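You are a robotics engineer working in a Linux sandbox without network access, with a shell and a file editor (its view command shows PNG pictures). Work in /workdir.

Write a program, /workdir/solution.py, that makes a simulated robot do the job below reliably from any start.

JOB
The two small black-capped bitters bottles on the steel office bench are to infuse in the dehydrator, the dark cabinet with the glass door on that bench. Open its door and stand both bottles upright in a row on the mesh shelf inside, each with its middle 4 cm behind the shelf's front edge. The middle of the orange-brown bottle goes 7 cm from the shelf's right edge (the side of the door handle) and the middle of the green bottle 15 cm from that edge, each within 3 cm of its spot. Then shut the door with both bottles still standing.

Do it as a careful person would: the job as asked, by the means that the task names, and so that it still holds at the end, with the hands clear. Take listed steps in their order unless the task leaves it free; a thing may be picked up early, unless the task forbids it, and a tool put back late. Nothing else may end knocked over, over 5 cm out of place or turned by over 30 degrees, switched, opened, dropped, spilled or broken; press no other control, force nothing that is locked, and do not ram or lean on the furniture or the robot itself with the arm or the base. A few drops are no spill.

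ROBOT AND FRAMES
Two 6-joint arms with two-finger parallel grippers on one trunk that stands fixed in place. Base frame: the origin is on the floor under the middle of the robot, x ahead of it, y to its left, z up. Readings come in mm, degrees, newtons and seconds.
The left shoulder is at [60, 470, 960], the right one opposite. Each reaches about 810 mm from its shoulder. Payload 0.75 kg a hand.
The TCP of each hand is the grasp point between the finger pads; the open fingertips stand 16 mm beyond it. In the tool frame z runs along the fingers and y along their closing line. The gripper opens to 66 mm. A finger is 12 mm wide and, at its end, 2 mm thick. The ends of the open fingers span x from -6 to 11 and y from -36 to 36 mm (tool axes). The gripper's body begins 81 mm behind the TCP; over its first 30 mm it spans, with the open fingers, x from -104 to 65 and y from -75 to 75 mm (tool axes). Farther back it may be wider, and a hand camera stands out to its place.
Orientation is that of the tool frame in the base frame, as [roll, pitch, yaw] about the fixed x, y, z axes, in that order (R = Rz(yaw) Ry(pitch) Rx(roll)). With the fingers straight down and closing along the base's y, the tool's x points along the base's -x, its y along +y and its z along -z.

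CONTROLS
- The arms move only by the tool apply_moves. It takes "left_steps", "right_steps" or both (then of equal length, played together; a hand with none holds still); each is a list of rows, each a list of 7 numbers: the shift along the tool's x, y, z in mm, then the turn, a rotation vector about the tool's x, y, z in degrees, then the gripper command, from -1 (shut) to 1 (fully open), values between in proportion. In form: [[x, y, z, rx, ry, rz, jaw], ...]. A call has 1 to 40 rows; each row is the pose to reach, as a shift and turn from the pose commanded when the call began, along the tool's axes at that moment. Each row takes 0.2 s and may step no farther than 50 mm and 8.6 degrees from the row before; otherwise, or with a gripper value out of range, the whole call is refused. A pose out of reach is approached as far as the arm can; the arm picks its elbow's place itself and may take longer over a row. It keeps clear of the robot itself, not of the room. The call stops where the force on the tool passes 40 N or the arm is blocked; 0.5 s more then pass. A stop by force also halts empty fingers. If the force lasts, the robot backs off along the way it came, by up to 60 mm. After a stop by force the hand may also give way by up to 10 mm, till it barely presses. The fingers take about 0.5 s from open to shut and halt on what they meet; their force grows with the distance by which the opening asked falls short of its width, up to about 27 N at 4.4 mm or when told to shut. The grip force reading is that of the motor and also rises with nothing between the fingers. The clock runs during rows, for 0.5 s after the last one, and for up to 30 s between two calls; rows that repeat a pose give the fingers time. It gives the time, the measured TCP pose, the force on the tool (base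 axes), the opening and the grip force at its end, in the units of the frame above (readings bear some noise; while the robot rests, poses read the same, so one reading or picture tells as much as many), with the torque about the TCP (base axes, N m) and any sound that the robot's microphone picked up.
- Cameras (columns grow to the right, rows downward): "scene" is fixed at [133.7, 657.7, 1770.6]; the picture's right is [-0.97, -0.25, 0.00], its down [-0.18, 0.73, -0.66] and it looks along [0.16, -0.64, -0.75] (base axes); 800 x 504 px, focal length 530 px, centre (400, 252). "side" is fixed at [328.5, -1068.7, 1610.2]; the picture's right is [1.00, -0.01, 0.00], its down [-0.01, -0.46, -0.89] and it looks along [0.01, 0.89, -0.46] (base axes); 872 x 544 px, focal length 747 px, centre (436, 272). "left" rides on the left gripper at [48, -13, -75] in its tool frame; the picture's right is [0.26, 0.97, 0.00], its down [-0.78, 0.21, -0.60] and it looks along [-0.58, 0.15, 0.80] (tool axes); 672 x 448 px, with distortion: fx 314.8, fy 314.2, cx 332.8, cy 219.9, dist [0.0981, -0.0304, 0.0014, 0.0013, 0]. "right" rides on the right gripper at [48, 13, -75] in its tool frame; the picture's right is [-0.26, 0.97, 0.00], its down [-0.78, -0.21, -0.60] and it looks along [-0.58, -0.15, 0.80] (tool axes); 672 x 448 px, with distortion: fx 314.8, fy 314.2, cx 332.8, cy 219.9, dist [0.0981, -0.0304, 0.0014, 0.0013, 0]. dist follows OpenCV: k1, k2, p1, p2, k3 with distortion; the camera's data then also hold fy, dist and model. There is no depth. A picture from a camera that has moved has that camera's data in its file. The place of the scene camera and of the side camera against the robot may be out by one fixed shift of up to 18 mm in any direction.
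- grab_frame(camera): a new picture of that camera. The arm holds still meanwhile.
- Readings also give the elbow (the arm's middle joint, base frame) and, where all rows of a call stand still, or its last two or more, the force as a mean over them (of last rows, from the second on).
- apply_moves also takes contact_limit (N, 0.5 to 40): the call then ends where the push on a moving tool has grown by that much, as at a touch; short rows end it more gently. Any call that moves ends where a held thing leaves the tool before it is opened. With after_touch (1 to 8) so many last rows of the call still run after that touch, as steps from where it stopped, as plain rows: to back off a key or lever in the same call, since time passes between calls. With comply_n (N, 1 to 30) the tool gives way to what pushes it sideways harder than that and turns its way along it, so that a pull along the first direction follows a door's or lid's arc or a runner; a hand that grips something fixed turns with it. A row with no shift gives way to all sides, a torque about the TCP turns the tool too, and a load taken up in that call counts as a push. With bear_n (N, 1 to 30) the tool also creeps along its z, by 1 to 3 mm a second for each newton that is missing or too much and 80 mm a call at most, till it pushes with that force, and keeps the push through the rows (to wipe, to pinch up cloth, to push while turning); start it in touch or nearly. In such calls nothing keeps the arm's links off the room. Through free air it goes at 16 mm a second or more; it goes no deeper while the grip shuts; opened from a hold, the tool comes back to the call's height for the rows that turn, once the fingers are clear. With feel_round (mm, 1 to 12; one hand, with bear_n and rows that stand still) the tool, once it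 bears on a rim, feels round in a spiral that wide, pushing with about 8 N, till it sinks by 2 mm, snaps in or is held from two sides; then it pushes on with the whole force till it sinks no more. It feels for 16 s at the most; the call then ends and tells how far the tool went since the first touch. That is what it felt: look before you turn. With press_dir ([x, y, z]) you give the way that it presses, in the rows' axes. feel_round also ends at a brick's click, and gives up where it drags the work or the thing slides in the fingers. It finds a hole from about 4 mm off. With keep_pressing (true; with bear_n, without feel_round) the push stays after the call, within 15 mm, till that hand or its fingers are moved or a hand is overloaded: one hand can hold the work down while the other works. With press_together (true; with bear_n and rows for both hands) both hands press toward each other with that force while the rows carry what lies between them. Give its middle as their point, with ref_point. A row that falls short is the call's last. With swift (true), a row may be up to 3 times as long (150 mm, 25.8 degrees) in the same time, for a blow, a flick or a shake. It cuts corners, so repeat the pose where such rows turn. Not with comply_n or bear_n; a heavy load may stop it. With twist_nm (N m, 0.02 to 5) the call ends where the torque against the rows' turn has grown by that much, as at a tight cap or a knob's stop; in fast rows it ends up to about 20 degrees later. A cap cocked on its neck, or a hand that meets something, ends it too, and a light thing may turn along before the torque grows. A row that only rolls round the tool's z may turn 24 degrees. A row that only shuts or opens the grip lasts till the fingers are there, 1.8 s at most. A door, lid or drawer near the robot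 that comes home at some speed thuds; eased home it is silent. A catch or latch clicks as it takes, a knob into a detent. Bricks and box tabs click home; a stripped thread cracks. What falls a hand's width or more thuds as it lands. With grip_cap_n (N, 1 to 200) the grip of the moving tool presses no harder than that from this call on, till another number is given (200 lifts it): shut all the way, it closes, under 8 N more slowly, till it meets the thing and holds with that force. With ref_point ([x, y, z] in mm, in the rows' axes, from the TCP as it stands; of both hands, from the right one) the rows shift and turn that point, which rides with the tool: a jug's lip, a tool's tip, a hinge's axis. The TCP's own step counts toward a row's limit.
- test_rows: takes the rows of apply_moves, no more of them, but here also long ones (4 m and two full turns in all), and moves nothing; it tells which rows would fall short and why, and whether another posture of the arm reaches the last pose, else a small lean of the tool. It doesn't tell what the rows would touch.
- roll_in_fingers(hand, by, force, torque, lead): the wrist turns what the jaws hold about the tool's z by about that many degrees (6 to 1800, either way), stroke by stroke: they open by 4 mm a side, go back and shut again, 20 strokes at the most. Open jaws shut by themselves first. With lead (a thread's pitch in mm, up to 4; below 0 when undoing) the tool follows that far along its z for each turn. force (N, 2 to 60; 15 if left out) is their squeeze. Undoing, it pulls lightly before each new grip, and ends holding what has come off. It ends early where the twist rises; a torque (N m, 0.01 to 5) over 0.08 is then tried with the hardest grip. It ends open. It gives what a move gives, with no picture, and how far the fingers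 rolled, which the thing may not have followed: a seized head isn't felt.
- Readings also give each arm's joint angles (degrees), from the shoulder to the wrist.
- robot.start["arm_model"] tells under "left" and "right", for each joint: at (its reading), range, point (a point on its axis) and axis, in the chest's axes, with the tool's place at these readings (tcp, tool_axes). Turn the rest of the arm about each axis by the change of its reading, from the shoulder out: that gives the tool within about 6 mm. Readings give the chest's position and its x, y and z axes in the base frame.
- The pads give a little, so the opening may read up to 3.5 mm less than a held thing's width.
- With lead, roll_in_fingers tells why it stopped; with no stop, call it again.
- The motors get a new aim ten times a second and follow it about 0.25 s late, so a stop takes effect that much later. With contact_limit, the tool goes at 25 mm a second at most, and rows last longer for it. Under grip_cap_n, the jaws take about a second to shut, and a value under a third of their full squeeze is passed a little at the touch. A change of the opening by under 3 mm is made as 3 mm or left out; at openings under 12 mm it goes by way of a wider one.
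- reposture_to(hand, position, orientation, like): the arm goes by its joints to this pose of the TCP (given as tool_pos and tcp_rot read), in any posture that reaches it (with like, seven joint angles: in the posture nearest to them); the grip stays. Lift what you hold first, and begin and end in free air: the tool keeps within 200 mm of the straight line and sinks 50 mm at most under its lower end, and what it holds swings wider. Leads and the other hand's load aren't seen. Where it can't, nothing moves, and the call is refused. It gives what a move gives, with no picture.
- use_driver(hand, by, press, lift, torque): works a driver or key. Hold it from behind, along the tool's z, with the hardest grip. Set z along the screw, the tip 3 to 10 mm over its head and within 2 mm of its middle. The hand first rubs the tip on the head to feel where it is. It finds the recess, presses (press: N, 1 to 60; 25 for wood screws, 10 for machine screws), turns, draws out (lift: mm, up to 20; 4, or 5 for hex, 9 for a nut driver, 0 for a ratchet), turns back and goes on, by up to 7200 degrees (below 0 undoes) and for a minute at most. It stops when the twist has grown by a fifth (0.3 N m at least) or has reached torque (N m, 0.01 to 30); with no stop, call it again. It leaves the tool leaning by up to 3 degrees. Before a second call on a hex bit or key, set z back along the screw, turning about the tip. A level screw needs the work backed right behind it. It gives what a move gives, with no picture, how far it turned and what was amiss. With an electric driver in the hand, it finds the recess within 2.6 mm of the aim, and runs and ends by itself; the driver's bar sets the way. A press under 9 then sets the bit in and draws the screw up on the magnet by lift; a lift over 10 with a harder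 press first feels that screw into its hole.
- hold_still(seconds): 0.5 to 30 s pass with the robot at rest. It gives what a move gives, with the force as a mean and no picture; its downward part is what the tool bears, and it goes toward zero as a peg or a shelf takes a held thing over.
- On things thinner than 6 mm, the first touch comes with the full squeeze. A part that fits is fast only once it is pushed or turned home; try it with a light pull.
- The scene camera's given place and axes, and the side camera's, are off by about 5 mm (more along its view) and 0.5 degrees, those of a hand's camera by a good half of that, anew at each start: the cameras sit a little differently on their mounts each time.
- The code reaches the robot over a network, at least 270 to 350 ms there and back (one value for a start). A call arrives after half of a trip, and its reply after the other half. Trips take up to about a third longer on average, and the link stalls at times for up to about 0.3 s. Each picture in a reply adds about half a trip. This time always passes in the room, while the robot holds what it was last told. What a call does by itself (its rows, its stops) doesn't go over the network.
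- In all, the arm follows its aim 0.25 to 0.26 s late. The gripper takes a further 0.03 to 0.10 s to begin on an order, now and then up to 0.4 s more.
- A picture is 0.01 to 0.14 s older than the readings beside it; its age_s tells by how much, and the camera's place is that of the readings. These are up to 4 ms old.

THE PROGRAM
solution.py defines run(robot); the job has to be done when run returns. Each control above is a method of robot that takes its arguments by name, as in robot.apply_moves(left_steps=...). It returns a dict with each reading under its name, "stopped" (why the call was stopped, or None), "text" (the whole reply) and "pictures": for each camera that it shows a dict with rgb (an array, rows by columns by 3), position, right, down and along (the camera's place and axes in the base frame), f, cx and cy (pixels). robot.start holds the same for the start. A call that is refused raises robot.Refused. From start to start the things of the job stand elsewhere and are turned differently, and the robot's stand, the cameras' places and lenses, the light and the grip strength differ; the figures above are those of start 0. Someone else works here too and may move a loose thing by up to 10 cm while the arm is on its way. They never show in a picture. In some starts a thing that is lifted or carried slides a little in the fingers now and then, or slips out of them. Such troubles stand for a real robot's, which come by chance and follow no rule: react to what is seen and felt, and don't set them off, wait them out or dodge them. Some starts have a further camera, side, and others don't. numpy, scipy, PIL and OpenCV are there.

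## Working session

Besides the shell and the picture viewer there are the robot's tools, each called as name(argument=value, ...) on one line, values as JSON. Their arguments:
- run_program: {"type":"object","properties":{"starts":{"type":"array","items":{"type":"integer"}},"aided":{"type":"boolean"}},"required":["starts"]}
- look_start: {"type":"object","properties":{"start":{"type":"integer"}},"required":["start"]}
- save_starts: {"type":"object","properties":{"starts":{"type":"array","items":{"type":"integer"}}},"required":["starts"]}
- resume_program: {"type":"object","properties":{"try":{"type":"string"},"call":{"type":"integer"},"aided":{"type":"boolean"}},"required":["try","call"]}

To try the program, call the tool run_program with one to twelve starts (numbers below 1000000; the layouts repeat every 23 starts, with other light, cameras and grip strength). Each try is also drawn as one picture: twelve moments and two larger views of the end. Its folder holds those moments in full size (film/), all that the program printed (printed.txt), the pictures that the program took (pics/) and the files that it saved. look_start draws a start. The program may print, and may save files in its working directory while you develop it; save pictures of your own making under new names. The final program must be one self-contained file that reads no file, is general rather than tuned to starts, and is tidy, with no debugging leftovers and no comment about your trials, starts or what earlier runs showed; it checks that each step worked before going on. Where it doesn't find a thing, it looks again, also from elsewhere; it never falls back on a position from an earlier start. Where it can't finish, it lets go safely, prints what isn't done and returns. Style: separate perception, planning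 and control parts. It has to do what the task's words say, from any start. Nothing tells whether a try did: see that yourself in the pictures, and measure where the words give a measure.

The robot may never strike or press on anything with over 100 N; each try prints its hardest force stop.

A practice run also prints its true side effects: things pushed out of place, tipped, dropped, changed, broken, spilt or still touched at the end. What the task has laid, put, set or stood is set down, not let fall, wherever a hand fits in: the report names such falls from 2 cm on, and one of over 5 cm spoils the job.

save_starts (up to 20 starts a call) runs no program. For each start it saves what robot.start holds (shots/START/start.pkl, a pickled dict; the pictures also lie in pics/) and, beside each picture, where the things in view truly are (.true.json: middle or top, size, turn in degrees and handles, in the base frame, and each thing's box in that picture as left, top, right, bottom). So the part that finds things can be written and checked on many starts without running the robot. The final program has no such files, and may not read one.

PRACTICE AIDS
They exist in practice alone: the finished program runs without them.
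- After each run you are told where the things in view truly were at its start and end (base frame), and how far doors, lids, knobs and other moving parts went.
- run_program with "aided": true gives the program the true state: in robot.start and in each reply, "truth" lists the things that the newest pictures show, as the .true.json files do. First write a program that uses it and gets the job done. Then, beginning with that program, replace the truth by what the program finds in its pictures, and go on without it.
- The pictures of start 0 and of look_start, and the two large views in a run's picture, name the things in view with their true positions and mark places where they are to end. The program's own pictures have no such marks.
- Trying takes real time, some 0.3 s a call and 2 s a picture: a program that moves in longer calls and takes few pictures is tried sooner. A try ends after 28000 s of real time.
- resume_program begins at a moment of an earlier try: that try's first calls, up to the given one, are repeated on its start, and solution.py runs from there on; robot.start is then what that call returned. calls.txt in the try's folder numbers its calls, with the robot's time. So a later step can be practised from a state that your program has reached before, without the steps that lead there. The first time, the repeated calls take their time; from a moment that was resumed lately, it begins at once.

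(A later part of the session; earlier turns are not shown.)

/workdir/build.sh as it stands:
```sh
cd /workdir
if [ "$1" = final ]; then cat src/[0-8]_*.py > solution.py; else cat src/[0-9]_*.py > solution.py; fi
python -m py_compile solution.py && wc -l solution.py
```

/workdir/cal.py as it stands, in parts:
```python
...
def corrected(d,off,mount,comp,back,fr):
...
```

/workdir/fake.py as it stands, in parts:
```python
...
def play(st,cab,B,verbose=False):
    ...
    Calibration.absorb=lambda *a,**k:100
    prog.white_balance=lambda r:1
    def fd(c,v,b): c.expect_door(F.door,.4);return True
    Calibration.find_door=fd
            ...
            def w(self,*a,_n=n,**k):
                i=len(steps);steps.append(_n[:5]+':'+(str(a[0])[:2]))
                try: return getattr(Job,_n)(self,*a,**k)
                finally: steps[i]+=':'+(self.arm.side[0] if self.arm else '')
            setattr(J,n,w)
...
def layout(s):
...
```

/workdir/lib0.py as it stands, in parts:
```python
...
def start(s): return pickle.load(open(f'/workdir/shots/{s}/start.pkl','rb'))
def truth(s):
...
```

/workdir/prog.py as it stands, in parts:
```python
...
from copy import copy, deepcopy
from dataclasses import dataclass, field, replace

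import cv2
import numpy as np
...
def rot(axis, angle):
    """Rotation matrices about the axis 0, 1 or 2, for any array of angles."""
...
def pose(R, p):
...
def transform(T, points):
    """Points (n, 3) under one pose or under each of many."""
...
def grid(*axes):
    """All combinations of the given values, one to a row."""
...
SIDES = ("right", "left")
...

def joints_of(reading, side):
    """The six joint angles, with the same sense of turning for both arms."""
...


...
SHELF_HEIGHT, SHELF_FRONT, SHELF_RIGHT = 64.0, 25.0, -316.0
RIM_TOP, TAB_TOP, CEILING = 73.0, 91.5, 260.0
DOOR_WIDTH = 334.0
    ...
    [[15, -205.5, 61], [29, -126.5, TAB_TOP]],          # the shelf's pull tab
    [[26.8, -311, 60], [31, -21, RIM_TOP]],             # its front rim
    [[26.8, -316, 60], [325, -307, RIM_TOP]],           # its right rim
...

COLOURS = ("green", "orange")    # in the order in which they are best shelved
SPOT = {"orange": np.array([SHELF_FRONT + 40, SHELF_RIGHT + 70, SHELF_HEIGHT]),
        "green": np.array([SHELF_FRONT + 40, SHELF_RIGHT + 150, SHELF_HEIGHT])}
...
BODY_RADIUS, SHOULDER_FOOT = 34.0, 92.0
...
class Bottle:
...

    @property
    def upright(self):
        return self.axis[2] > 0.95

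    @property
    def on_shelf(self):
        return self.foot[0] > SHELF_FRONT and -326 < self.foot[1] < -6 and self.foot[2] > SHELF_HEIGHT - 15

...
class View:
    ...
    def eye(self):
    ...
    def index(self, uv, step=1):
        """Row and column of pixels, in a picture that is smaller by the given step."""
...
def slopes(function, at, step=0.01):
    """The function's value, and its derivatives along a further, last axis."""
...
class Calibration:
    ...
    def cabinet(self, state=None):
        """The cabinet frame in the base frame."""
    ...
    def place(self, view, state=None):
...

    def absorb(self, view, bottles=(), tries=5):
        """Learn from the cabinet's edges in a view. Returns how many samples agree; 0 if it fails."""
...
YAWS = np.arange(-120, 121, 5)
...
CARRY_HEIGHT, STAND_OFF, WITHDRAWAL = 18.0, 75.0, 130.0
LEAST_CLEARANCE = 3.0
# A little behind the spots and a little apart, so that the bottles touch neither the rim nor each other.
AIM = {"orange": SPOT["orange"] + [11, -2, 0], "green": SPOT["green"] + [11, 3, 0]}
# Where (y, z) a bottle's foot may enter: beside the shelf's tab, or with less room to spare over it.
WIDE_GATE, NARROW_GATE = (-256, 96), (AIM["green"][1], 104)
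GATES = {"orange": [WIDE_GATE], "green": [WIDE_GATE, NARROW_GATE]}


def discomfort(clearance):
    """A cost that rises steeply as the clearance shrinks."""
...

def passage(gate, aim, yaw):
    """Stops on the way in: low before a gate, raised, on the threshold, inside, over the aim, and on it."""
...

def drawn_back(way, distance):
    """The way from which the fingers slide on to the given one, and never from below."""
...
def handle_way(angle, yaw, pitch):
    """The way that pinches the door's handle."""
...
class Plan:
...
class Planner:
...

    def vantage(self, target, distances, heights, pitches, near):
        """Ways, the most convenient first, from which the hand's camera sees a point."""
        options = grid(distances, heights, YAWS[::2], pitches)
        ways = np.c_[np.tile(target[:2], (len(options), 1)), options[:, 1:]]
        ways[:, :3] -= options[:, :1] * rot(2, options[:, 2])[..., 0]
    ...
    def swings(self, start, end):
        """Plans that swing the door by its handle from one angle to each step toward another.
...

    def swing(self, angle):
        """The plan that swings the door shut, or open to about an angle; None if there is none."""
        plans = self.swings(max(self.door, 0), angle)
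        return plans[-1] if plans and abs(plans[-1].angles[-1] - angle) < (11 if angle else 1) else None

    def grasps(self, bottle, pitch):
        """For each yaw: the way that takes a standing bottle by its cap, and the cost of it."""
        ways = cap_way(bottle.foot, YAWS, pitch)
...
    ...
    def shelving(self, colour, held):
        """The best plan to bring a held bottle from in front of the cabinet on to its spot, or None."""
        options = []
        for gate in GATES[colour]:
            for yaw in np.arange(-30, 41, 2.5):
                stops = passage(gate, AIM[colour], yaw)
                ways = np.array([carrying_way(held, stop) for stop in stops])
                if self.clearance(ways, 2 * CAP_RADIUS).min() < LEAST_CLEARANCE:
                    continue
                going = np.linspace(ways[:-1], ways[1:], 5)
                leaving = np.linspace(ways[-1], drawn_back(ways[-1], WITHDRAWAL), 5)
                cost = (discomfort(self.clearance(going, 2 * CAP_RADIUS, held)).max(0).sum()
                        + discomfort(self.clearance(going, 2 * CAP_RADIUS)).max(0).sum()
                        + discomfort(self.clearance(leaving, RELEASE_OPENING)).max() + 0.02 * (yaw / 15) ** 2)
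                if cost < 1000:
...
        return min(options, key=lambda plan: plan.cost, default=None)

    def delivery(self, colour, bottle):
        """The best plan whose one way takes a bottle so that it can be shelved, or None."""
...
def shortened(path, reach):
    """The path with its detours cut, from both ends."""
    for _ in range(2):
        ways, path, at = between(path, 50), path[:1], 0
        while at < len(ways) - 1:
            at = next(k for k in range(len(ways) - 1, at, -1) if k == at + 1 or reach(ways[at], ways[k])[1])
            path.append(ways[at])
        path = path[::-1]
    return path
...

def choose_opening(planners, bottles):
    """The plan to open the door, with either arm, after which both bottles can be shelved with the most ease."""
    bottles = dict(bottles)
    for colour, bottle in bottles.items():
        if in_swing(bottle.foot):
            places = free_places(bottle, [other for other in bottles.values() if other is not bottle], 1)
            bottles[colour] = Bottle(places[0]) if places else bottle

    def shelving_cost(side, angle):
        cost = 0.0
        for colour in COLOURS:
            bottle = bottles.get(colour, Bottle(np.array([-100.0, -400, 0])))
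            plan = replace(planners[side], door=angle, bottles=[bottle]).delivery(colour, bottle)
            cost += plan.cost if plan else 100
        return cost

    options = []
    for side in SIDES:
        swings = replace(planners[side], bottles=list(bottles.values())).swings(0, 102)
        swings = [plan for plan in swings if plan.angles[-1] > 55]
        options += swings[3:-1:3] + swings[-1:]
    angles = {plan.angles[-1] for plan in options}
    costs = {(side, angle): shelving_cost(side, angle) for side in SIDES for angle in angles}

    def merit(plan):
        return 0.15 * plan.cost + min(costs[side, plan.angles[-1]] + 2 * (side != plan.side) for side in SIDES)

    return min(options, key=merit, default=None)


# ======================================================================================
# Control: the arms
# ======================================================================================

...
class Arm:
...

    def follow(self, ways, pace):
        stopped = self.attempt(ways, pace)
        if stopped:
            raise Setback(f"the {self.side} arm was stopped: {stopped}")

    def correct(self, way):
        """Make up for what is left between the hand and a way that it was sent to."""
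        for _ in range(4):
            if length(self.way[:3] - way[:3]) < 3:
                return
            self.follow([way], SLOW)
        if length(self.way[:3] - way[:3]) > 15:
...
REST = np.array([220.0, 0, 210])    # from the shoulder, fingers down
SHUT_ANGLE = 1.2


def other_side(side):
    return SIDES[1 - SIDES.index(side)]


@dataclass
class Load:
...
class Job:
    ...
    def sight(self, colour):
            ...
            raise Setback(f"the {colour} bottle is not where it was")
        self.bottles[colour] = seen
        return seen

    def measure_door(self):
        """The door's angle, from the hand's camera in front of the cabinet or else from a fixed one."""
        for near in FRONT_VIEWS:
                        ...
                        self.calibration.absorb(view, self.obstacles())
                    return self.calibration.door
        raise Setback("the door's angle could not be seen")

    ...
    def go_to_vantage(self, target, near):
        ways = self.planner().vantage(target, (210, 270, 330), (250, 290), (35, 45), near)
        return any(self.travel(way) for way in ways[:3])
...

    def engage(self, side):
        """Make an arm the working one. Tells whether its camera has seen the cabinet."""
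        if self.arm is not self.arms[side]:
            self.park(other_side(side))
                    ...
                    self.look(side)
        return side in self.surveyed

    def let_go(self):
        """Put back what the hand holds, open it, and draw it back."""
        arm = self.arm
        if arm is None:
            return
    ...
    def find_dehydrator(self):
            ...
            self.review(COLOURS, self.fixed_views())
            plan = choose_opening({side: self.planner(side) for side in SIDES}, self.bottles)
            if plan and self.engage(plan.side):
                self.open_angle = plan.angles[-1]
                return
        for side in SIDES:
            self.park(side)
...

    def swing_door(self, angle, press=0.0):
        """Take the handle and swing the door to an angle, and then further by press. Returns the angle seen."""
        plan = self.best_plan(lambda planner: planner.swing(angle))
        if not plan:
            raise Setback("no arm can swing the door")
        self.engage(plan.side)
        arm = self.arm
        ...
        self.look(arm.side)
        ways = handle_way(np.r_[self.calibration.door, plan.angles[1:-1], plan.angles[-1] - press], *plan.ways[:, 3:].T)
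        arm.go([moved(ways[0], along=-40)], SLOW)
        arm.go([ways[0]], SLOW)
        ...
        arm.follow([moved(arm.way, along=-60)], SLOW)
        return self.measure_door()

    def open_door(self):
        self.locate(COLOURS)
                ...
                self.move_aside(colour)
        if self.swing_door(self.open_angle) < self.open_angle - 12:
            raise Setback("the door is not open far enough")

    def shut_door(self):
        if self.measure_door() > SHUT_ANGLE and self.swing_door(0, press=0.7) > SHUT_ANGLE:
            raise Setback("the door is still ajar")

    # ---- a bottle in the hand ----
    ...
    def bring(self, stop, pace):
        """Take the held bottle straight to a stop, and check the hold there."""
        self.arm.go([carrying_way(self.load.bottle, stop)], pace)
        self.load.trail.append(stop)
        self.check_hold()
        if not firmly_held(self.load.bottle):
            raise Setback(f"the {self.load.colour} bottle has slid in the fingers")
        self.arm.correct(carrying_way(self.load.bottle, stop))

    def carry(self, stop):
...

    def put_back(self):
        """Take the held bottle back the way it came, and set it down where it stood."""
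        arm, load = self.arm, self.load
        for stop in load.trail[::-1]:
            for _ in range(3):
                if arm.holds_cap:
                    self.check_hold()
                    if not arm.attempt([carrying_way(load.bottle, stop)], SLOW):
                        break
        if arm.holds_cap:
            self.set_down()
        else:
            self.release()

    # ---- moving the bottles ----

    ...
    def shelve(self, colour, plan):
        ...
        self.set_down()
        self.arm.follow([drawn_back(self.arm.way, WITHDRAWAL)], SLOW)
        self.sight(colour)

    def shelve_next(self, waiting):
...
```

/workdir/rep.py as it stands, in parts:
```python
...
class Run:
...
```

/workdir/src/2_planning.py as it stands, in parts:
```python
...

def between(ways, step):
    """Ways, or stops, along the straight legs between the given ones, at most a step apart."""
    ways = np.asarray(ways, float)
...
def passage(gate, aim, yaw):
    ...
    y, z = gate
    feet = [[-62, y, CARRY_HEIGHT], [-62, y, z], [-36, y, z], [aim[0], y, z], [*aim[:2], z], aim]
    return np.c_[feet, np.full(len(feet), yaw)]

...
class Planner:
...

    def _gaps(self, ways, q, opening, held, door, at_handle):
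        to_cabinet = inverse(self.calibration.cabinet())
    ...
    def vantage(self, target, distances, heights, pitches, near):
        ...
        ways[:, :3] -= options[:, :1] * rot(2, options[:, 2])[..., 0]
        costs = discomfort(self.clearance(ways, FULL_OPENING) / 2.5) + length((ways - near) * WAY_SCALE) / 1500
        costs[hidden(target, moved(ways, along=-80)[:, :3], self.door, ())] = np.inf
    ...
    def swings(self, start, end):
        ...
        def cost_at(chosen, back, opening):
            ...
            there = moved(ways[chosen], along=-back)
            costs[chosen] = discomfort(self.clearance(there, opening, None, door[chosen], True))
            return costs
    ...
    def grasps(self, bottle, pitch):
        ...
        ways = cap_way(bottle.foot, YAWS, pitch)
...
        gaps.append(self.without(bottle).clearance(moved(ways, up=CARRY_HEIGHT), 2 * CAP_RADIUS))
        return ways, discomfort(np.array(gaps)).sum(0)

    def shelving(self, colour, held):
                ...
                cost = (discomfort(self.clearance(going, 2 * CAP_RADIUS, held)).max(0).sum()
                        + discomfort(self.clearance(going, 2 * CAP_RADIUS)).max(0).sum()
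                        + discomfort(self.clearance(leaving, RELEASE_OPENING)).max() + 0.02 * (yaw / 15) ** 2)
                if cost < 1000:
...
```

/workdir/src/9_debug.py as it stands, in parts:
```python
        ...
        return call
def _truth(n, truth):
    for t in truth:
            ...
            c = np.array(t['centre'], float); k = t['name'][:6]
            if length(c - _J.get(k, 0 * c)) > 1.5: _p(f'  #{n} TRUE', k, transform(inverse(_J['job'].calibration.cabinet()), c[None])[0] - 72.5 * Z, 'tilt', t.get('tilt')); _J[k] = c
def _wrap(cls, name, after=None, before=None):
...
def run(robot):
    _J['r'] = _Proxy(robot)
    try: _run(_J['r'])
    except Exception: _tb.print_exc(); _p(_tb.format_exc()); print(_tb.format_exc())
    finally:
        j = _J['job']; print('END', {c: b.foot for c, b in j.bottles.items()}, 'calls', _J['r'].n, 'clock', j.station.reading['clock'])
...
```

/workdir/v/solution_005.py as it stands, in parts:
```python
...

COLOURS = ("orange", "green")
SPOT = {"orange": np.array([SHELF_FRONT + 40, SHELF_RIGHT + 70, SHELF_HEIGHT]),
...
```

```bash
cd /workdir && python - <<'EOF'
def sub(path, *pairs):
    s=open(path).read()
    for a,b in zip(pairs[::2],pairs[1::2]):
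        assert s.count(a)==1,(path,s.count(a),a)
        s=s.replace(a,b)
    open(path,'w').write(s)
open('ed.py','w').write('''def sub(path, *pairs):
    s=open(path).read()
    for a,b in zip(pairs[::2],pairs[1::2]):
        assert s.count(a)==1,(path,s.count(a),a)
        s=s.replace(a,b)
    open(path,'w').write(s)
M,P,L,C,D=('/workdir/src/'+n for n in ('0_model.py','1_perception.py','2_planning.py','3_control.py','9_debug.py'))
''')
from ed import *
sub(L,
'''def between(ways, step):
    """Ways, or stops, along the straight legs between the given ones, at most a step apart."""''','''def strain(joints):
    """A cost for a nearly straight arm: it is hard to steer, and its friction reads as a large force."""
    return np.exp((35 - joints[..., 2]) / 9)


def between(ways, step):
    """Ways, or stops, along the straight legs between the given ones, at most a step apart."""''',
'''    def _gaps(self''','''    def cost(self, ways, *how):
        """For each way, a cost for want of room and for reaching far. Takes the arguments of clearance."""
        return discomfort(self.clearance(ways, *how)) + strain(self.joints(ways))

    def _gaps(self''',
"costs = discomfort(self.clearance(ways, FULL_OPENING) / 2.5) + length((ways - near) * WAY_SCALE) / 1500",
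"costs = discomfort(self.clearance(ways, FULL_OPENING) / 2.5) + strain(self.joints(ways))\n        costs += length((ways - near) * WAY_SCALE) / 1500",
"costs[chosen] = discomfort(self.clearance(there, opening, None, door[chosen], True))","costs[chosen] = self.cost(there, opening, None, door[chosen], True)",
'''        gaps = [self.clearance(drawn_back(ways, back), FULL_OPENING) for back in np.linspace(0, STAND_OFF, 4)]
        gaps.append(self.without(bottle).clearance(moved(ways, up=CARRY_HEIGHT), 2 * CAP_RADIUS))
        return ways, discomfort(np.array(gaps)).sum(0)
''','''        costs = sum(self.cost(drawn_back(ways, back), FULL_OPENING) for back in np.linspace(0, STAND_OFF, 4))
        return ways, costs + self.without(bottle).cost(moved(ways, up=CARRY_HEIGHT), 2 * CAP_RADIUS)
''',
'''                        + discomfort(self.clearance(going, 2 * CAP_RADIUS)).max(0).sum()
                        + discomfort(self.clearance(leaving, RELEASE_OPENING)).max() + 0.02 * (yaw / 15) ** 2)''',
'''                        + self.cost(going, 2 * CAP_RADIUS).max(0).sum()
                        + self.cost(leaving, RELEASE_OPENING).max() + 0.02 * (yaw / 15) ** 2)''',
'''    feet = [[-62, y, CARRY_HEIGHT], [-62, y, z], [-36, y, z], [aim[0], y, z], [*aim[:2], z], aim]
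    return''','''    feet = [[-62, y, CARRY_HEIGHT], [-62, y, z], [-36, y, z], [aim[0], y, z]]
    feet += [[*aim[:2], z]] * int(y != aim[1]) + [aim]
    return''')
EOF
cat > t24.py <<'EOF'
from fake import *
def setup(s,side='right',door=72.):
    st,t,B=layout(s);cal=Calibration(*t);cal.expect_door(door,1)
    o=other_side(side);return Planner(cal,side,door,[],cal.arm(o,Job.rest_joints(o),66)),B
if __name__=='__main__':
  for s in (0,3):
    P,B=setup(s)
    for c in ('green','orange'):
      for pitch in (-20,-15,-10,-5):
        b=Bottle(np.zeros(3));held=b.under(inverse(way_pose(cap_way(b.foot,0,pitch))))
        out=[]
        for yaw in (0,5,10,15,20,25,30,35):
            w=np.array([carrying_way(held,np.r_[AIM[c][:2],z,yaw]) for z in (104,64)])
            out.append('%3.0f/%3.0f j%3.0f'%(*P.clearance(w,31),P.joints(w)[0,2]))
        pl=P.shelving(c,held)
        print(s,c[0],pitch,' | '.join(out),pl and (pl.stops[0,1:].round().tolist(),round(pl.cost,2)))
EOF
python t24.py
```

```text
0 g -20  15/  9 j 52 |  15/  9 j 57 |  15/  9 j 62 |  15/  9 j 66 |  15/  9 j 69 |  15/  9 j 71 |  15/  9 j 72 |  -4/ -6 j 73 ([-163.0, 18.0, 18.0], np.float64(1.34))
0 g -15  16/ 15 j 52 |  16/ 15 j 58 |  16/ 15 j 62 |  16/ 15 j 66 |  16/ 15 j 69 |  16/ 15 j 71 |  14/ 15 j 73 |   0/ -4 j 74 ([-163.0, 18.0, 18.0], np.float64(0.92))
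0 g -10  13/ 22 j 51 |  13/ 22 j 57 |  13/ 23 j 62 |  13/ 23 j 66 |  13/ 19 j 69 |  13/ 15 j 71 |  10/ 10 j 73 |   1/  1 j 73 ([-163.0, 18.0, 15.0], np.float64(0.97))
0 g -5   7/ 21 j 49 |   7/ 20 j 55 |   7/ 19 j 61 |   7/ 17 j 65 |   7/ 14 j 68 |   7/ 10 j 70 |   5/  5 j 72 |  -1/ -1 j 72 ([-256.0, 18.0, 2.0], np.float64(1.47))
0 o -20  11/ 11 j 77 |   2/  2 j 80 |  -6/ -6 j 83 | -13/-13 j 85 | -15/-15 j 87 | -11/-11 j 88 | -13/-15 j 89 | -18/ -3 j 89 ([-256.0, 18.0, -8.0], np.float64(0.73))
0 o -15  14/ 14 j 77 |   5/  5 j 81 |  -3/ -3 j 83 | -10/-10 j 86 | -14/-14 j 87 | -11/-11 j 88 | -12/-14 j 89 | -19/ -0 j 89 ([-256.0, 18.0, -8.0], np.float64(0.61))
0 o -10  13/ 16 j 76 |   8/  8 j 80 |  -0/ -0 j 83 |  -7/ -7 j 85 | -13/-13 j 87 | -11/-11 j 88 |  -9/-12 j 89 | -17/-17 j 89 ([-256.0, 18.0, -8.0], np.float64(0.64))
0 o -5   7/ 15 j 75 |   7/  9 j 79 |   2/  2 j 82 |  -5/ -5 j 84 | -11/-11 j 86 | -11/-11 j 87 |  -4/ -9 j 88 | -16/-16 j 88 ([-256.0, 18.0, -10.0], np.float64(1.01))
3 g -20 -35/  9 j 11 |  15/  9 j 33 |  15/  9 j 42 |  15/  9 j 48 |  15/  9 j 53 |  15/  9 j 56 |  15/  9 j 59 |   6/  9 j 60 ([-163.0, 18.0, 30.0], np.float64(1.53))
3 g -15 -35/ 15 j 11 |  16/ 15 j 33 |  16/ 15 j 43 |  16/ 15 j 49 |  16/ 15 j 54 |  16/ 15 j 57 |  14/ 15 j 59 |   3/ 11 j 61 ([-163.0, 18.0, 28.0], np.float64(1.11))
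3 g -10 -35/ 22 j 11 |  13/ 22 j 32 |  13/ 23 j 42 |  13/ 23 j 48 |  13/ 19 j 53 |  13/ 15 j 57 |  10/ 10 j 59 |   1/  4 j 61 ([-163.0, 18.0, 25.0], np.float64(1.25))
3 g -5 -35/ 15 j 11 |   7/ 20 j 29 |   7/ 19 j 40 |   7/ 17 j 47 |   7/ 14 j 52 |   7/ 10 j 55 |   5/  5 j 58 |  -1/ -1 j 59 ([-163.0, 18.0, 22.0], np.float64(2.16))
3 o -20  11/ 11 j 64 |   2/  2 j 68 |  -6/ -6 j 72 | -13/-13 j 75 | -15/-15 j 77 | -11/-11 j 79 | -17/-17 j 80 | -23/-23 j 80 ([-256.0, 18.0, -8.0], np.float64(0.97))
3 o -15  14/ 14 j 64 |   5/  5 j 68 |  -3/ -3 j 72 | -10/-10 j 75 | -14/-14 j 78 | -11/-11 j 79 | -18/-18 j 80 | -23/-23 j 81 ([-256.0, 18.0, -5.0], np.float64(0.84))
3 o -10  13/ 16 j 63 |   8/  8 j 68 |  -0/ -0 j 72 |  -7/ -7 j 75 | -13/-13 j 77 | -11/-11 j 79 | -17/-17 j 80 | -22/-23 j 80 ([-256.0, 18.0, -5.0], np.float64(0.85))
3 o -5   7/ 15 j 62 |   7/  9 j 67 |   2/  2 j 71 |  -5/ -5 j 74 | -11/-11 j 76 | -11/-11 j 78 | -18/-18 j 79 | -22/-22 j 79 ([-256.0, 18.0, 0.0], np.float64(1.29))
```

```bash
cd /workdir && python - <<'EOF'
from ed import *
s=open(L).read()
a=s.index("# A little behind the spots");b=s.index("def discomfort")
s=s[:a]+'''# A little behind the spots and a little apart, so that the bottles touch neither the rim nor each other.
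AIM = {"orange": SPOT["orange"] + [9, -7, 0], "green": SPOT["green"] + [9, 2, 0]}
# How high a bottle's foot is on the way in: the green one has to pass over the shelf's tab.
ENTRY_HEIGHT = {"orange": 97.0, "green": 104.0}


'''+s[b:]
a=s.index("def passage");b=s.index("def drawn_back")
s=s[:a]+'''def passage(colour, yaw):
    """Stops on the way in: low before the cabinet, raised, on the threshold, over the aim, and on it."""
    (x, y, z), high = AIM[colour], ENTRY_HEIGHT[colour]
    return np.array([[-62, y, CARRY_HEIGHT, yaw], [-62, y, high, yaw], [-36, y, high, yaw],
                     [x, y, high, yaw], [x, y, z, yaw]])


'''+s[b:]
a=s.index("        options = []\n        for gate in GATES");b=s.index("    def delivery")
s=s[:a]+'''        options = []
        for yaw in np.arange(-30, 41, 2.5):
            stops = passage(colour, yaw)
            ways = np.array([carrying_way(held, stop) for stop in stops])
            if self.clearance(ways, 2 * CAP_RADIUS).min() < LEAST_CLEARANCE:
                continue
            going = np.linspace(ways[:-1], ways[1:], 5)
            leaving = np.linspace(ways[-1], drawn_back(ways[-1], WITHDRAWAL), 5)
            cost = (discomfort(self.clearance(going, 2 * CAP_RADIUS, held)).max(0).sum()
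                    + self.cost(going, 2 * CAP_RADIUS).max(0).sum()
                    + self.cost(leaving, RELEASE_OPENING).max() + 0.02 * (yaw / 15) ** 2)
            if cost < 1000:
                options.append(Plan(self.side, cost, ways, stops=stops))
        return min(options, key=lambda plan: plan.cost, default=None)

'''+s[b:]
open(L,'w').write(s)
sub(M,'COLOURS = ("green", "orange")    # in the order in which they are best shelved','COLOURS = ("orange", "green")')
sub(P,'''    def absorb(self''','''    def level(self, view, point, height):
        """Learn from a point that a hand's view shows, and whose true height is known. Returns it corrected."""
        local = transform(inverse(view.pose), point[None])

        def placed(state):
            self.place(view, state)
            return transform(view.pose, local)[0]

        slope = slopes(placed, self.state)[1][2]
        gain = self.covariance @ slope / (slope @ self.covariance @ slope + 1.5 ** 2)
        self.state = self.state + gain * (height - point[2])
        self.covariance = self.covariance - np.outer(gain, slope @ self.covariance)
        return placed(self.state)

    def absorb(self''')
sub(C,'''        self.bottles[colour] = seen
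        return seen
''','''        self.bottles[colour] = Bottle(self.calibration.level(view, seen.foot, seen.floor))
        return self.bottles[colour]
''',
'''    def follow(self, ways, pace):
        stopped = self.attempt(ways, pace)
        if stopped:
            raise Setback(f"the {self.side} arm was stopped: {stopped}")

    def correct(self, way):
        """Make up for what is left between the hand and a way that it was sent to."""
        for _ in range(4):
            if length(self.way[:3] - way[:3]) < 3:
                return
''','''    def follow(self, ways, pace):
        stopped = self.attempt(ways, pace)
        if stopped:
            raise Setback(f"the {self.side} arm was stopped: {stopped}")

    def correct(self, way, tolerance=4.0):
        """Make up for what is left between the hand and a way that it was sent to."""
        for _ in range(3):
            if length(self.way[:3] - way[:3]) < tolerance:
                return
''',
'''        self.arm.go([carrying_way(self.load.bottle, stop)], pace)
        self.load.trail.append(stop)
''','''        self.arm.follow([carrying_way(self.load.bottle, stop)], pace)
        self.load.trail.append(stop)
''',
"        self.arm.correct(carrying_way(self.load.bottle, stop))\n","        self.arm.correct(carrying_way(self.load.bottle, stop), tolerance=7)\n",
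'''        self.arm.follow([drawn_back(self.arm.way, WITHDRAWAL)], SLOW)
        self.sight(colour)
''','''        self.arm.follow([drawn_back(self.arm.way, WITHDRAWAL)], SLOW)
''')
s=open(C).read()
a=s.index("    def put_back");b=s.index("    # ---- moving the bottles")
s=s[:a]+'''    def put_back(self):
        """Take the held bottle back the way it came, unless it is over the shelf already, and set it down."""
        arm, load = self.arm, self.load
        for _ in range(len(load.trail) + 6):
            foot = load.bottle.under(arm.pose).foot
            at_origin = length(foot[:2] - load.trail[0][:2]) < 10 if load.trail else True
            if at_origin or foot[0] > SHELF_FRONT + 44 and self.arm.holds_cap and False:
                break
        if arm.holds_cap:
            self.set_down()
        else:
            self.release()

'''.replace('''        for _ in range(len(load.trail) + 6):
            foot = load.bottle.under(arm.pose).foot
            at_origin = length(foot[:2] - load.trail[0][:2]) < 10 if load.trail else True
            if at_origin or foot[0] > SHELF_FRONT + 44 and self.arm.holds_cap and False:
                break
''','''        for _ in range(len(load.trail) + 6):
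            bottle = load.bottle.under(arm.pose)
            at_origin = not load.trail or length(bottle.foot[:2] - load.trail[0][:2]) < 10
            if at_origin or bottle.past_rim or not arm.holds_cap:
                break
            if not arm.attempt([carrying_way(load.bottle, load.trail[-1])], SLOW):
                load.trail.pop()
            if arm.holds_cap:
                self.check_hold()
''')+s[b:]
open(C,'w').write(s)
sub(M,'''    @property
    def floor(self):''','''    @property
    def past_rim(self):
        return self.on_shelf and self.foot[0] > RIM_BACK + BODY_RADIUS + 3

    @property
    def floor(self):''',"RIM_TOP, TAB_TOP, CEILING = 73.0, 91.5, 260.0","RIM_BACK, RIM_TOP, TAB_TOP, CEILING = 31.0, 73.0, 91.5, 260.0","[[26.8, -311, 60], [31, -21, RIM_TOP]],             # its front rim","[[26.8, -311, 60], [RIM_BACK, -21, RIM_TOP]],       # its front rim")
sub(D,"transform(inverse(_J['job'].calibration.cabinet()), c[None])[0] - 72.5 * Z","transform(inverse(_J['C']), c[None])[0] - 72.2 * Z",
"    _J['r'] = _Proxy(robot)\n","""    _J['r'] = _Proxy(robot)
    for t in robot.start.get('truth', ()):
        if t['name'] == 'dehydrator door': _p('DOOR', t); _J['C'] = _cabframe(t)
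""","def _truth(","""def _cabframe(t):
    return np.eye(4)
def _truth(""")
EOF
grep -n "def cabframe" -A14 lib0.py; python -c "
import lib0;print(lib0.truth(6)['dehydrator door'])"
```

```text
26:def cabframe(D):
27-    p=np.array(D['pivot']);c=np.array(D['centre'])
28-    v=c-p; a=np.degrees(np.arctan2(v[1],v[0])-np.arctan2(-169,4))+D['now']
29-    return pose(rz(round(a/5)*5),p)
{'name': 'dehydrator door', 'centre': [521.0, -171.0, 1034.0], 'handles': [[397.0, -241.0, 1035.0]], 'moves': 'turns', 'axis': [0.0, 0.0, -1.0], 'pivot': [637.0, -49.0, 900.0], 'now': 0.0, 'shut_open': [0.0, 105.0]}
```

```bash
cd /workdir && python - <<'EOF'
from ed import *
sub(D,"    return np.eye(4)\n","""    p = np.array(t['pivot'], float); v = np.array(t['centre']) - p
    return pose(rot(2, 5 * round((np.degrees(np.arctan2(v[1], v[0]) - np.arctan2(-169, 4)) + t['now']) / 5)), p)
""")
EOF
cat > t25.py <<'EOF'
from t24 import *
for side in SIDES:
    P,B=setup(6,side,0.)
    print(side,[(c,b.foot,in_swing(b.foot)) for c,b in B.items()])
    for bs in ([],list(B.values())):
        pl=replace(P,bottles=bs).swings(0,102)
        print('  ',[(round(p.angles[-1]),round(p.cost,1)) for p in pl])
        if pl: print(np.c_[pl[-1].ways,P.joints(pl[-1].ways),replace(P,bottles=bs).clearance(pl[-1].ways,10,None,pl[-1].angles,True)])
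print(free_places(B['green'],[B['orange']],4),free_places(B['orange'],[B['green']],4))
EOF
python t25.py
```

```text
right [('orange', array([-161.2, -339.4,    0. ]), np.True_), ('green', array([ -31.8, -364.2,    0. ]), np.True_)]
   [(5, np.float64(0.9)), (10, np.float64(1.2)), (15, np.float64(1.5)), (19, np.float64(1.9)), (24, np.float64(2.3)), (29, np.float64(2.7)), (34, np.float64(3.1)), (39, np.float64(3.4)), (44, np.float64(3.8)), (49, np.float64(4.3)), (53, np.float64(5.1))]
[[ -27.2 -306.   154.2    0.    15.    60.4   16.4   98.2  -69.8   97.2  118.     9. ]
 [ -53.1 -302.6  154.2   -5.    15.    62.8   21.    91.1  -66.8  104.5  118.1    9. ]
 [ -78.5 -296.9  154.2   -8.8   15.    64.9   25.5   83.8  -64.9  110.6  117.8    8.9]
 [-103.2 -288.6  154.2   -8.8   15.    67.4   28.7   78.6  -64.5  113.6  116.8    8.5]
 [-127.1 -277.7  154.2   -3.8   15.    70.4   29.7   76.9  -65.6  112.2  115.3    7.9]
 [-150.1 -264.3  154.2    5.    15.    73.7   28.9   78.2  -67.8  107.1  113.6    7.2]
 [-172.2 -249.   154.2   15.    15.    76.4   27.5   80.5  -70.4  100.3  112.     6.9]
 [-193.2 -231.8  154.2   25.    15.    78.3   26.1   82.8  -73.1   92.8  110.4    7.2]
 [-212.8 -213.2  154.2   33.8   15.    79.3   25.6   83.7  -75.6   85.6  108.8    7.8]
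 [-230.8 -193.4  154.2   38.8   15.    79.7   27.4   80.7  -76.9   81.6  106.6    8.4]
 [-246.7 -172.8  154.2   38.8   15.    79.8   32.6   71.9  -76.3   82.6  103.1    8.8]
 [-260.5 -151.1  154.2   35.    15.    79.8   41.4   56.2  -75.2   87.8   97.3    8.9]]
   [(5, np.float64(0.9)), (10, np.float64(1.2)), (15, np.float64(1.6)), (19, np.float64(1.9)), (24, np.float64(2.3)), (29, np.float64(2.7)), (34, np.float64(3.1)), (39, np.float64(3.5)), (44, np.float64(3.9)), (49, np.float64(4.4)), (53, np.float64(5.1))]
[[ -27.7 -306.6  153.    -5.    25.    58.3   16.3   91.9  -60.3   97.9  114.4    8.7]
 [ -53.5 -302.6  153.    -5.    25.    61.4   18.2   89.1  -59.3  101.   115.1    9. ]
 [ -78.8 -296.4  153.    -5.    25.    64.3   20.7   85.2  -58.4  104.1  115.3    8.7]
 [-103.4 -288.   153.3   -3.8   22.5   67.4   23.9   81.7  -60.   106.8  115.4    8.3]
 [-127.2 -277.1  153.9    1.2   17.5   71.    26.2   81.1  -64.9  107.   114.9    7.6]
 [-150.2 -263.8  154.2   10.    15.    74.4   26.    83.   -69.   102.6  113.9    7.2]
 [-172.4 -248.4  154.2   20.    15.    76.9   24.5   85.4  -71.8   95.7  112.4    7. ]
 [-193.4 -231.4  154.2   28.8   15.    78.5   23.9   86.4  -74.3   89.1  110.8    7.3]
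 [-212.9 -213.1  154.2   35.    15.    79.3   24.8   84.9  -76.1   84.4  109.     7.9]
 [-230.8 -193.4  154.2   38.8   15.    79.7   27.4   80.7  -76.9   81.6  106.6    8.4]
 [-246.7 -172.8  154.2   38.8   15.    79.8   32.6   71.9  -76.3   82.6  103.1    8.8]
 [-260.5 -151.1  154.2   35.    15.    79.8   41.4   56.2  -75.2   87.8   97.3    8.9]]
left [('orange', array([-161.2, -339.4,    0. ]), np.True_), ('green', array([ -31.8, -364.2,    0. ]), np.True_)]
   []
   []
[array([ -33., -393.,    0.]), array([ -63., -387.,    0.]), array([  -3., -393.,    0.]), array([ -51., -411.,    0.])] [array([-147., -369.,    0.]), array([-129., -387.,    0.]), array([-147., -405.,    0.]), array([-123., -417.,    0.])]
```

View /workdir/shots/6/pics/000_scene.png

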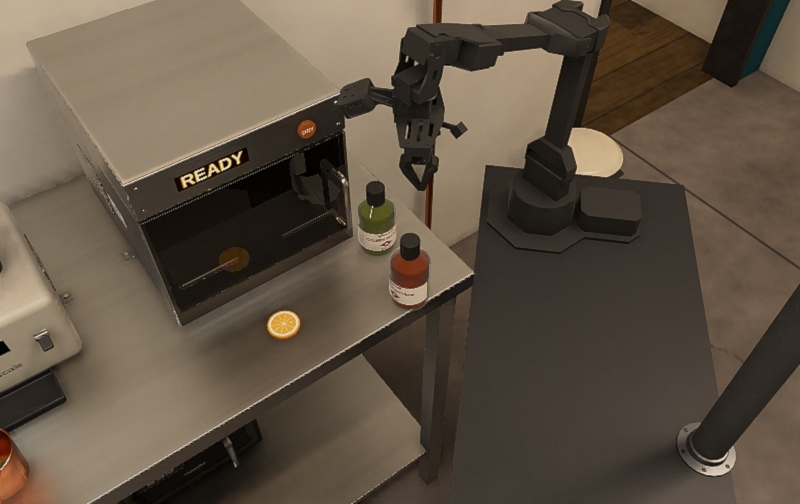

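```bash
cd /workdir && python - <<'EOF'
from ed import *
s=open(L).read()
a=s.index("    def swing(self, angle):");b=s.index("    def grasps(")
s=s[:a]+'''    def swing(self, angle):
        """The plan that swings the door to an angle, or else as far toward it as is easy; None if there is none."""
        plans = self.swings(max(self.door, 0), angle)
        if plans and abs(plans[-1].angles[-1] - angle) < (OPEN_SLACK if angle else 1):
            return plans[-1]
        return max(plans, key=lambda plan: np.ptp(plan.angles) - 8 * plan.cost, default=None)

'''+s[b:]
a=s.index("def choose_opening")
s=s[:a]+'''def choose_opening(planners, bottles):
    """The arm that begins to open the door, and the angle at which both bottles are shelved with the most ease."""
    bottles = dict(bottles)
    for colour, bottle in bottles.items():
        if in_swing(bottle.foot):
            places = free_places(bottle, [other for other in bottles.values() if other is not bottle], 1)
            bottles[colour] = Bottle(places[0]) if places else bottle
    planners = {side: replace(planner, bottles=list(bottles.values())) for side, planner in planners.items()}

    @cache
    def shelving_cost(side, angle):
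        cost = 0.0
        for colour in COLOURS:
            bottle = bottles.get(colour, Bottle(np.array([-100.0, -400, 0])))
            plan = replace(planners[side], door=angle, bottles=[bottle]).delivery(colour, bottle)
            cost += plan.cost if plan else 100
        return cost

    def options(first, plans, extra):
        for plan in plans:
            angle = round(plan.angles[-1] / 5) * 5
            if angle in (65, 70, 80, 100) or angle > 55 and plan is plans[-1]:
                shelving = min(shelving_cost(side, angle) + 2 * (side != plan.side) for side in SIDES)
                yield extra + 0.15 * plan.cost + shelving, first, angle

    found = [option for side in SIDES for option in options(side, planners[side].swings(0, 100), 0)]
    if min(found, default=[100])[0] >= 100:
        for side in SIDES:
            start = planners[side].swing(100)
            if start:
                found += options(side, planners[other_side(side)].swings(start.angles[-1], 100), 3)
    return min(found)[1:] if found else (None, None)
'''
s=s.replace("LEAST_CLEARANCE = 3.0\n","LEAST_CLEARANCE, OPEN_SLACK = 3.0, 7.0\n")
s=s.replace('''    def vantage(self, target, distances, heights, pitches, near):
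        """Ways, the most convenient first, from which the hand's camera sees a point."""
        options = grid(distances, heights, YAWS[::2], pitches)
''','''    def vantage(self, target, near):
        """Ways, the most convenient first, from which the hand's camera sees a point."""
        options = np.vstack([grid([210, 270, 330], [250, 290], YAWS[::2], [35, 45]),
                             grid([330, 390], [340, 390], YAWS[::2], [45, 55])])
''')
s=s.replace("costs += length((ways - near) * WAY_SCALE) / 1500","costs += length((ways - near) * WAY_SCALE) / 1500 + 0.3 * (options[:, 1] > 300)")
open(L,'w').write(s)
sub(M,"from dataclasses import dataclass, field, replace\n","from dataclasses import dataclass, field, replace\nfrom functools import cache\n",
"def joints_of(","def other_side(side):\n    return SIDES[1 - SIDES.index(side)]\n\n\ndef joints_of(")
sub(C,"def other_side(side):\n    return SIDES[1 - SIDES.index(side)]\n\n\n","",
"vantage(target, (210, 270, 330), (250, 290), (35, 45), near)","vantage(target, near)",
'''            plan = choose_opening({side: self.planner(side) for side in SIDES}, self.bottles)
            if plan and self.engage(plan.side):
                self.open_angle = plan.angles[-1]
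                return
''','''            side, self.open_angle = choose_opening({side: self.planner(side) for side in SIDES}, self.bottles)
            if side and self.survey(side):
                return
''',
'''    def engage(self, side):
        """Make an arm the working one. Tells whether its camera has seen the cabinet."""
''','''    def survey(self, side):
        """Make an arm the working one. Tells whether its camera has seen the cabinet, now or before."""
''',
'''        return side in self.surveyed
''','''        return side in self.surveyed

    def engage(self, side):
        if not self.survey(side):
            raise Setback(f"the {side} hand's camera does not find the cabinet")
''',
'''    def swing_door(self, angle, press=0.0):
        """Take the handle and swing the door to an angle, and then further by press. Returns the angle seen."""
        plan = self.best_plan(lambda planner: planner.swing(angle))
        if not plan:
            raise Setback("no arm can swing the door")
''','''    def swing_door(self, angle):
        """Take the handle with the arm that gets the door nearest to an angle, swing it, and measure it."""
        plans = [plan for side in (self.arm.side, other_side(self.arm.side)) if (plan := self.planner(side).swing(angle))]
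        if not plans:
            raise Setback("no arm can swing the door")
        plan = min(plans, key=lambda plan: max(abs(plan.angles[-1] - angle), OPEN_SLACK * bool(angle)))
''',
"        ways = handle_way(np.r_[self.calibration.door, plan.angles[1:-1], plan.angles[-1] - press], *plan.ways[:, 3:].T)\n",
"        angles = np.r_[self.calibration.door, plan.angles[1:-1], plan.angles[-1] or -LATCH_PRESS]\n        ways = handle_way(angles, *plan.ways[:, 3:].T)\n",
"        return self.measure_door()\n\n    def open_door","        self.measure_door()\n\n    def open_door",
'''        if self.swing_door(self.open_angle) < self.open_angle - 12:
            raise Setback("the door is not open far enough")
''','''        for _ in range(2):
            self.swing_door(self.open_angle)
            if self.calibration.door > self.open_angle - OPEN_SLACK - 3:
                return
        raise Setback("the door is not open far enough")
''',
'''        if self.measure_door() > SHUT_ANGLE and self.swing_door(0, press=0.7) > SHUT_ANGLE:
            raise Setback("the door is still ajar")
''','''        for _ in range(2):
            self.swing_door(0)
            if self.calibration.door < SHUT_ANGLE:
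                return
        raise Setback("the door is still ajar")
''',
"SHUT_ANGLE = 1.2\n","SHUT_ANGLE, LATCH_PRESS = 1.2, 0.7\n",
'''"""The door's angle, from the hand's camera in front of the cabinet or else from a fixed one."""''','''"""Find the door's angle with the hand's camera in front of the cabinet, or else with a fixed one."""''',
"                    return self.calibration.door\n","                    return\n")
EOF
export OMP_NUM_THREADS=1 OPENBLAS_NUM_THREADS=1
python -c "import dev"; (python fake.py 6 0 1 > v/f1.txt 2>&1 &) ; sleep 3; python fake.py 13 3 9 18 > v/f2.txt 2>&1; sleep 30; cat v/f1.txt v/f2.txt
```

```text
== 6 Traceback (most recent call last):
  File "/workdir/fake.py", line 68, in <module>
    print('==',s,end=' ');play(*layout(s))
                          ~~~~^^^^^^^^^^^^
  File "/workdir/fake.py", line 60, in play
    try: prog.run(F)
         ~~~~~~~~^^^
  File "/workdir/prog.py", line 1940, in run
    job.do()
    ~~~~~~^^
  File "/workdir/prog.py", line 1571, in do
    self.persist(self.open_door, 5)
    ~~~~~~~~~~~~^^^^^^^^^^^^^^^^^^^
  File "/workdir/prog.py", line 1578, in persist
    return step()
  File "/workdir/prog.py", line 1786, in open_door
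    self.move_aside(colour)
    ~~~~~~~~~~~~~~~^^^^^^^^
  File "/workdir/fake.py", line 56, in w
    try: return getattr(Job,_n)(self,*a,**k)
                ~~~~~~~~~~~~~~~^^^^^^^^^^^^^
  File "/workdir/prog.py", line 1899, in move_aside
    if not self.move(colour, free_places(self.bottles[colour], self.obstacles(colour), 4)):
           ~~~~~~~~~^^^^^^^^^^^^^^^^^^^^^^^^^^^^^^^^^^^^^^^^^^^^^^^^^^^^^^^^^^^^^^^^^^^^^^
  File "/workdir/prog.py", line 1891, in move
    self.pick_up(colour, plan)
    ~~~~~~~~~~~~^^^^^^^^^^^^^^
  File "/workdir/fake.py", line 56, in w
    try: return getattr(Job,_n)(self,*a,**k)
                ~~~~~~~~~~~~~~~^^^^^^^^^^^^^
  File "/workdir/prog.py", line 1807, in pick_up
    way = cap_way(self.sight(colour).foot, *way[3:])
                  ~~~~~~~~~~^^^^^^^^
  File "/workdir/prog.py", line 1650, in sight
    self.bottles[colour] = Bottle(self.calibration.level(view, seen.foot, seen.floor))
                                  ~~~~~~~~~~~~~~~~~~~~~~^^^^^^^^^^^^^^^^^^^^^^^^^^^^^
  File "/workdir/prog.py", line 795, in level
    local = transform(inverse(view.pose), point[None])
                              ^^^^^^^^^
AttributeError: 'V' object has no attribute 'pose'
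== 13 Traceback (most recent call last):
  File "/workdir/fake.py", line 68, in <module>
    print('==',s,end=' ');play(*layout(s))
                          ~~~~^^^^^^^^^^^^
  File "/workdir/fake.py", line 60, in play
    try: prog.run(F)
         ~~~~~~~~^^^
  File "/workdir/prog.py", line 1940, in run
    job.do()
    ~~~~~~^^
  File "/workdir/prog.py", line 1571, in do
    self.persist(self.open_door, 5)
    ~~~~~~~~~~~~^^^^^^^^^^^^^^^^^^^
  File "/workdir/prog.py", line 1578, in persist
    return step()
  File "/workdir/prog.py", line 1786, in open_door
    self.move_aside(colour)
    ~~~~~~~~~~~~~~~^^^^^^^^
  File "/workdir/fake.py", line 56, in w
    try: return getattr(Job,_n)(self,*a,**k)
                ~~~~~~~~~~~~~~~^^^^^^^^^^^^^
  File "/workdir/prog.py", line 1899, in move_aside
    if not self.move(colour, free_places(self.bottles[colour], self.obstacles(colour), 4)):
           ~~~~~~~~~^^^^^^^^^^^^^^^^^^^^^^^^^^^^^^^^^^^^^^^^^^^^^^^^^^^^^^^^^^^^^^^^^^^^^^
  File "/workdir/prog.py", line 1891, in move
    self.pick_up(colour, plan)
    ~~~~~~~~~~~~^^^^^^^^^^^^^^
  File "/workdir/fake.py", line 56, in w
    try: return getattr(Job,_n)(self,*a,**k)
                ~~~~~~~~~~~~~~~^^^^^^^^^^^^^
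  File "/workdir/prog.py", line 1807, in pick_up
    way = cap_way(self.sight(colour).foot, *way[3:])
                  ~~~~~~~~~~^^^^^^^^
  File "/workdir/prog.py", line 1650, in sight
    self.bottles[colour] = Bottle(self.calibration.level(view, seen.foot, seen.floor))
                                  ~~~~~~~~~~~~~~~~~~~~~~^^^^^^^^^^^^^^^^^^^^^^^^^^^^^
  File "/workdir/prog.py", line 795, in level
    local = transform(inverse(view.pose), point[None])
                              ^^^^^^^^^
AttributeError: 'V' object has no attribute 'pose'
```

```bash
cd /workdir && python - <<'EOF'
from ed import *
sub('fake.py',"    prog.white_balance=lambda r:1\n","    prog.white_balance=lambda r:1;Calibration.level=lambda c,v,p,h:p\n","steps.append(_n[:5]+':'+(str(a[0])[:2]))","steps.append(_n[:5]+':'+(str(a[0])[:3]))","finally: steps[i]+=':'+(self.arm.side[0] if self.arm else '')","finally: steps[i]+=':'+(self.arm.side[0] if self.arm else '')+('>%.0f'%F.door)*(_n=='swing_door')")
EOF
cat > pf.sh <<'EOF'
# run fake.py on two cores: pf.sh "6 0" "13 3"
export OMP_NUM_THREADS=1 OPENBLAS_NUM_THREADS=1
cd /workdir; python -c "import dev"; python fake.py $1 > v/f1.txt 2>&1 &
sleep 3; python fake.py $2 > v/f2.txt 2>&1; wait; cat v/f1.txt v/f2.txt | sed 's/Done: both.*//' | tail -60 | cut -c1-220
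EOF
sh pf.sh "6 0 1" "13 3 9 18"
```

```text
== 6 
    move_:ora:r pick_:ora:r move_:gre:r pick_:gre:r swing:65:r>50 swing:65:l>65 pick_:ora:r pick_:gre:r swing:0:l>15 swing:0:r>0 | cpu 20 clock 283 calls 113 door 0.0 [[74.0, -253.0, 64.0], [74.0, -164.0, 64.0]]
== 0 
    swing:65:r>65 pick_:ora:r pick_:gre:r swing:0:r>0 | cpu 16 clock 148 calls 62 door 0.0 [[74.0, -253.0, 64.0], [74.0, -164.0, 64.0]]
== 1 
    move_:ora:r pick_:ora:r move_:gre:r pick_:gre:r swing:65:r>65 pick_:ora:r pick_:gre:r swing:0:r>0 | cpu 20 clock 201 calls 85 door 0.0 [[74.0, -253.0, 64.0], [74.0, -164.0, 64.0]]
== 13 
    move_:gre:r pick_:gre:r swing:100:l>100 pick_:ora:l pick_:gre:l swing:0:l>0 | cpu 15 clock 225 calls 81 door 0.0 [[74.0, -253.0, 64.0], [74.0, -164.0, 64.0]]
== 3 
    swing:65:r>65 pick_:ora:r pick_:gre:r swing:0:r>0 | cpu 15 clock 150 calls 62 door 0.0 [[74.0, -253.0, 64.0], [74.0, -164.0, 64.0]]
== 9 
    swing:65:r>65 pick_:ora:r pick_:gre:r swing:0:r>0 | cpu 14 clock 153 calls 62 door 0.0 [[74.0, -253.0, 64.0], [74.0, -164.0, 64.0]]
== 18 
    swing:70:r>70 pick_:ora:r pick_:gre:r swing:0:r>0 | cpu 36 clock 151 calls 62 door 0.0 [[74.0, -253.0, 64.0], [74.0, -164.0, 64.0]]
```

```bash
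cd /workdir && sh build.sh
```

```text
2031 solution.py
```

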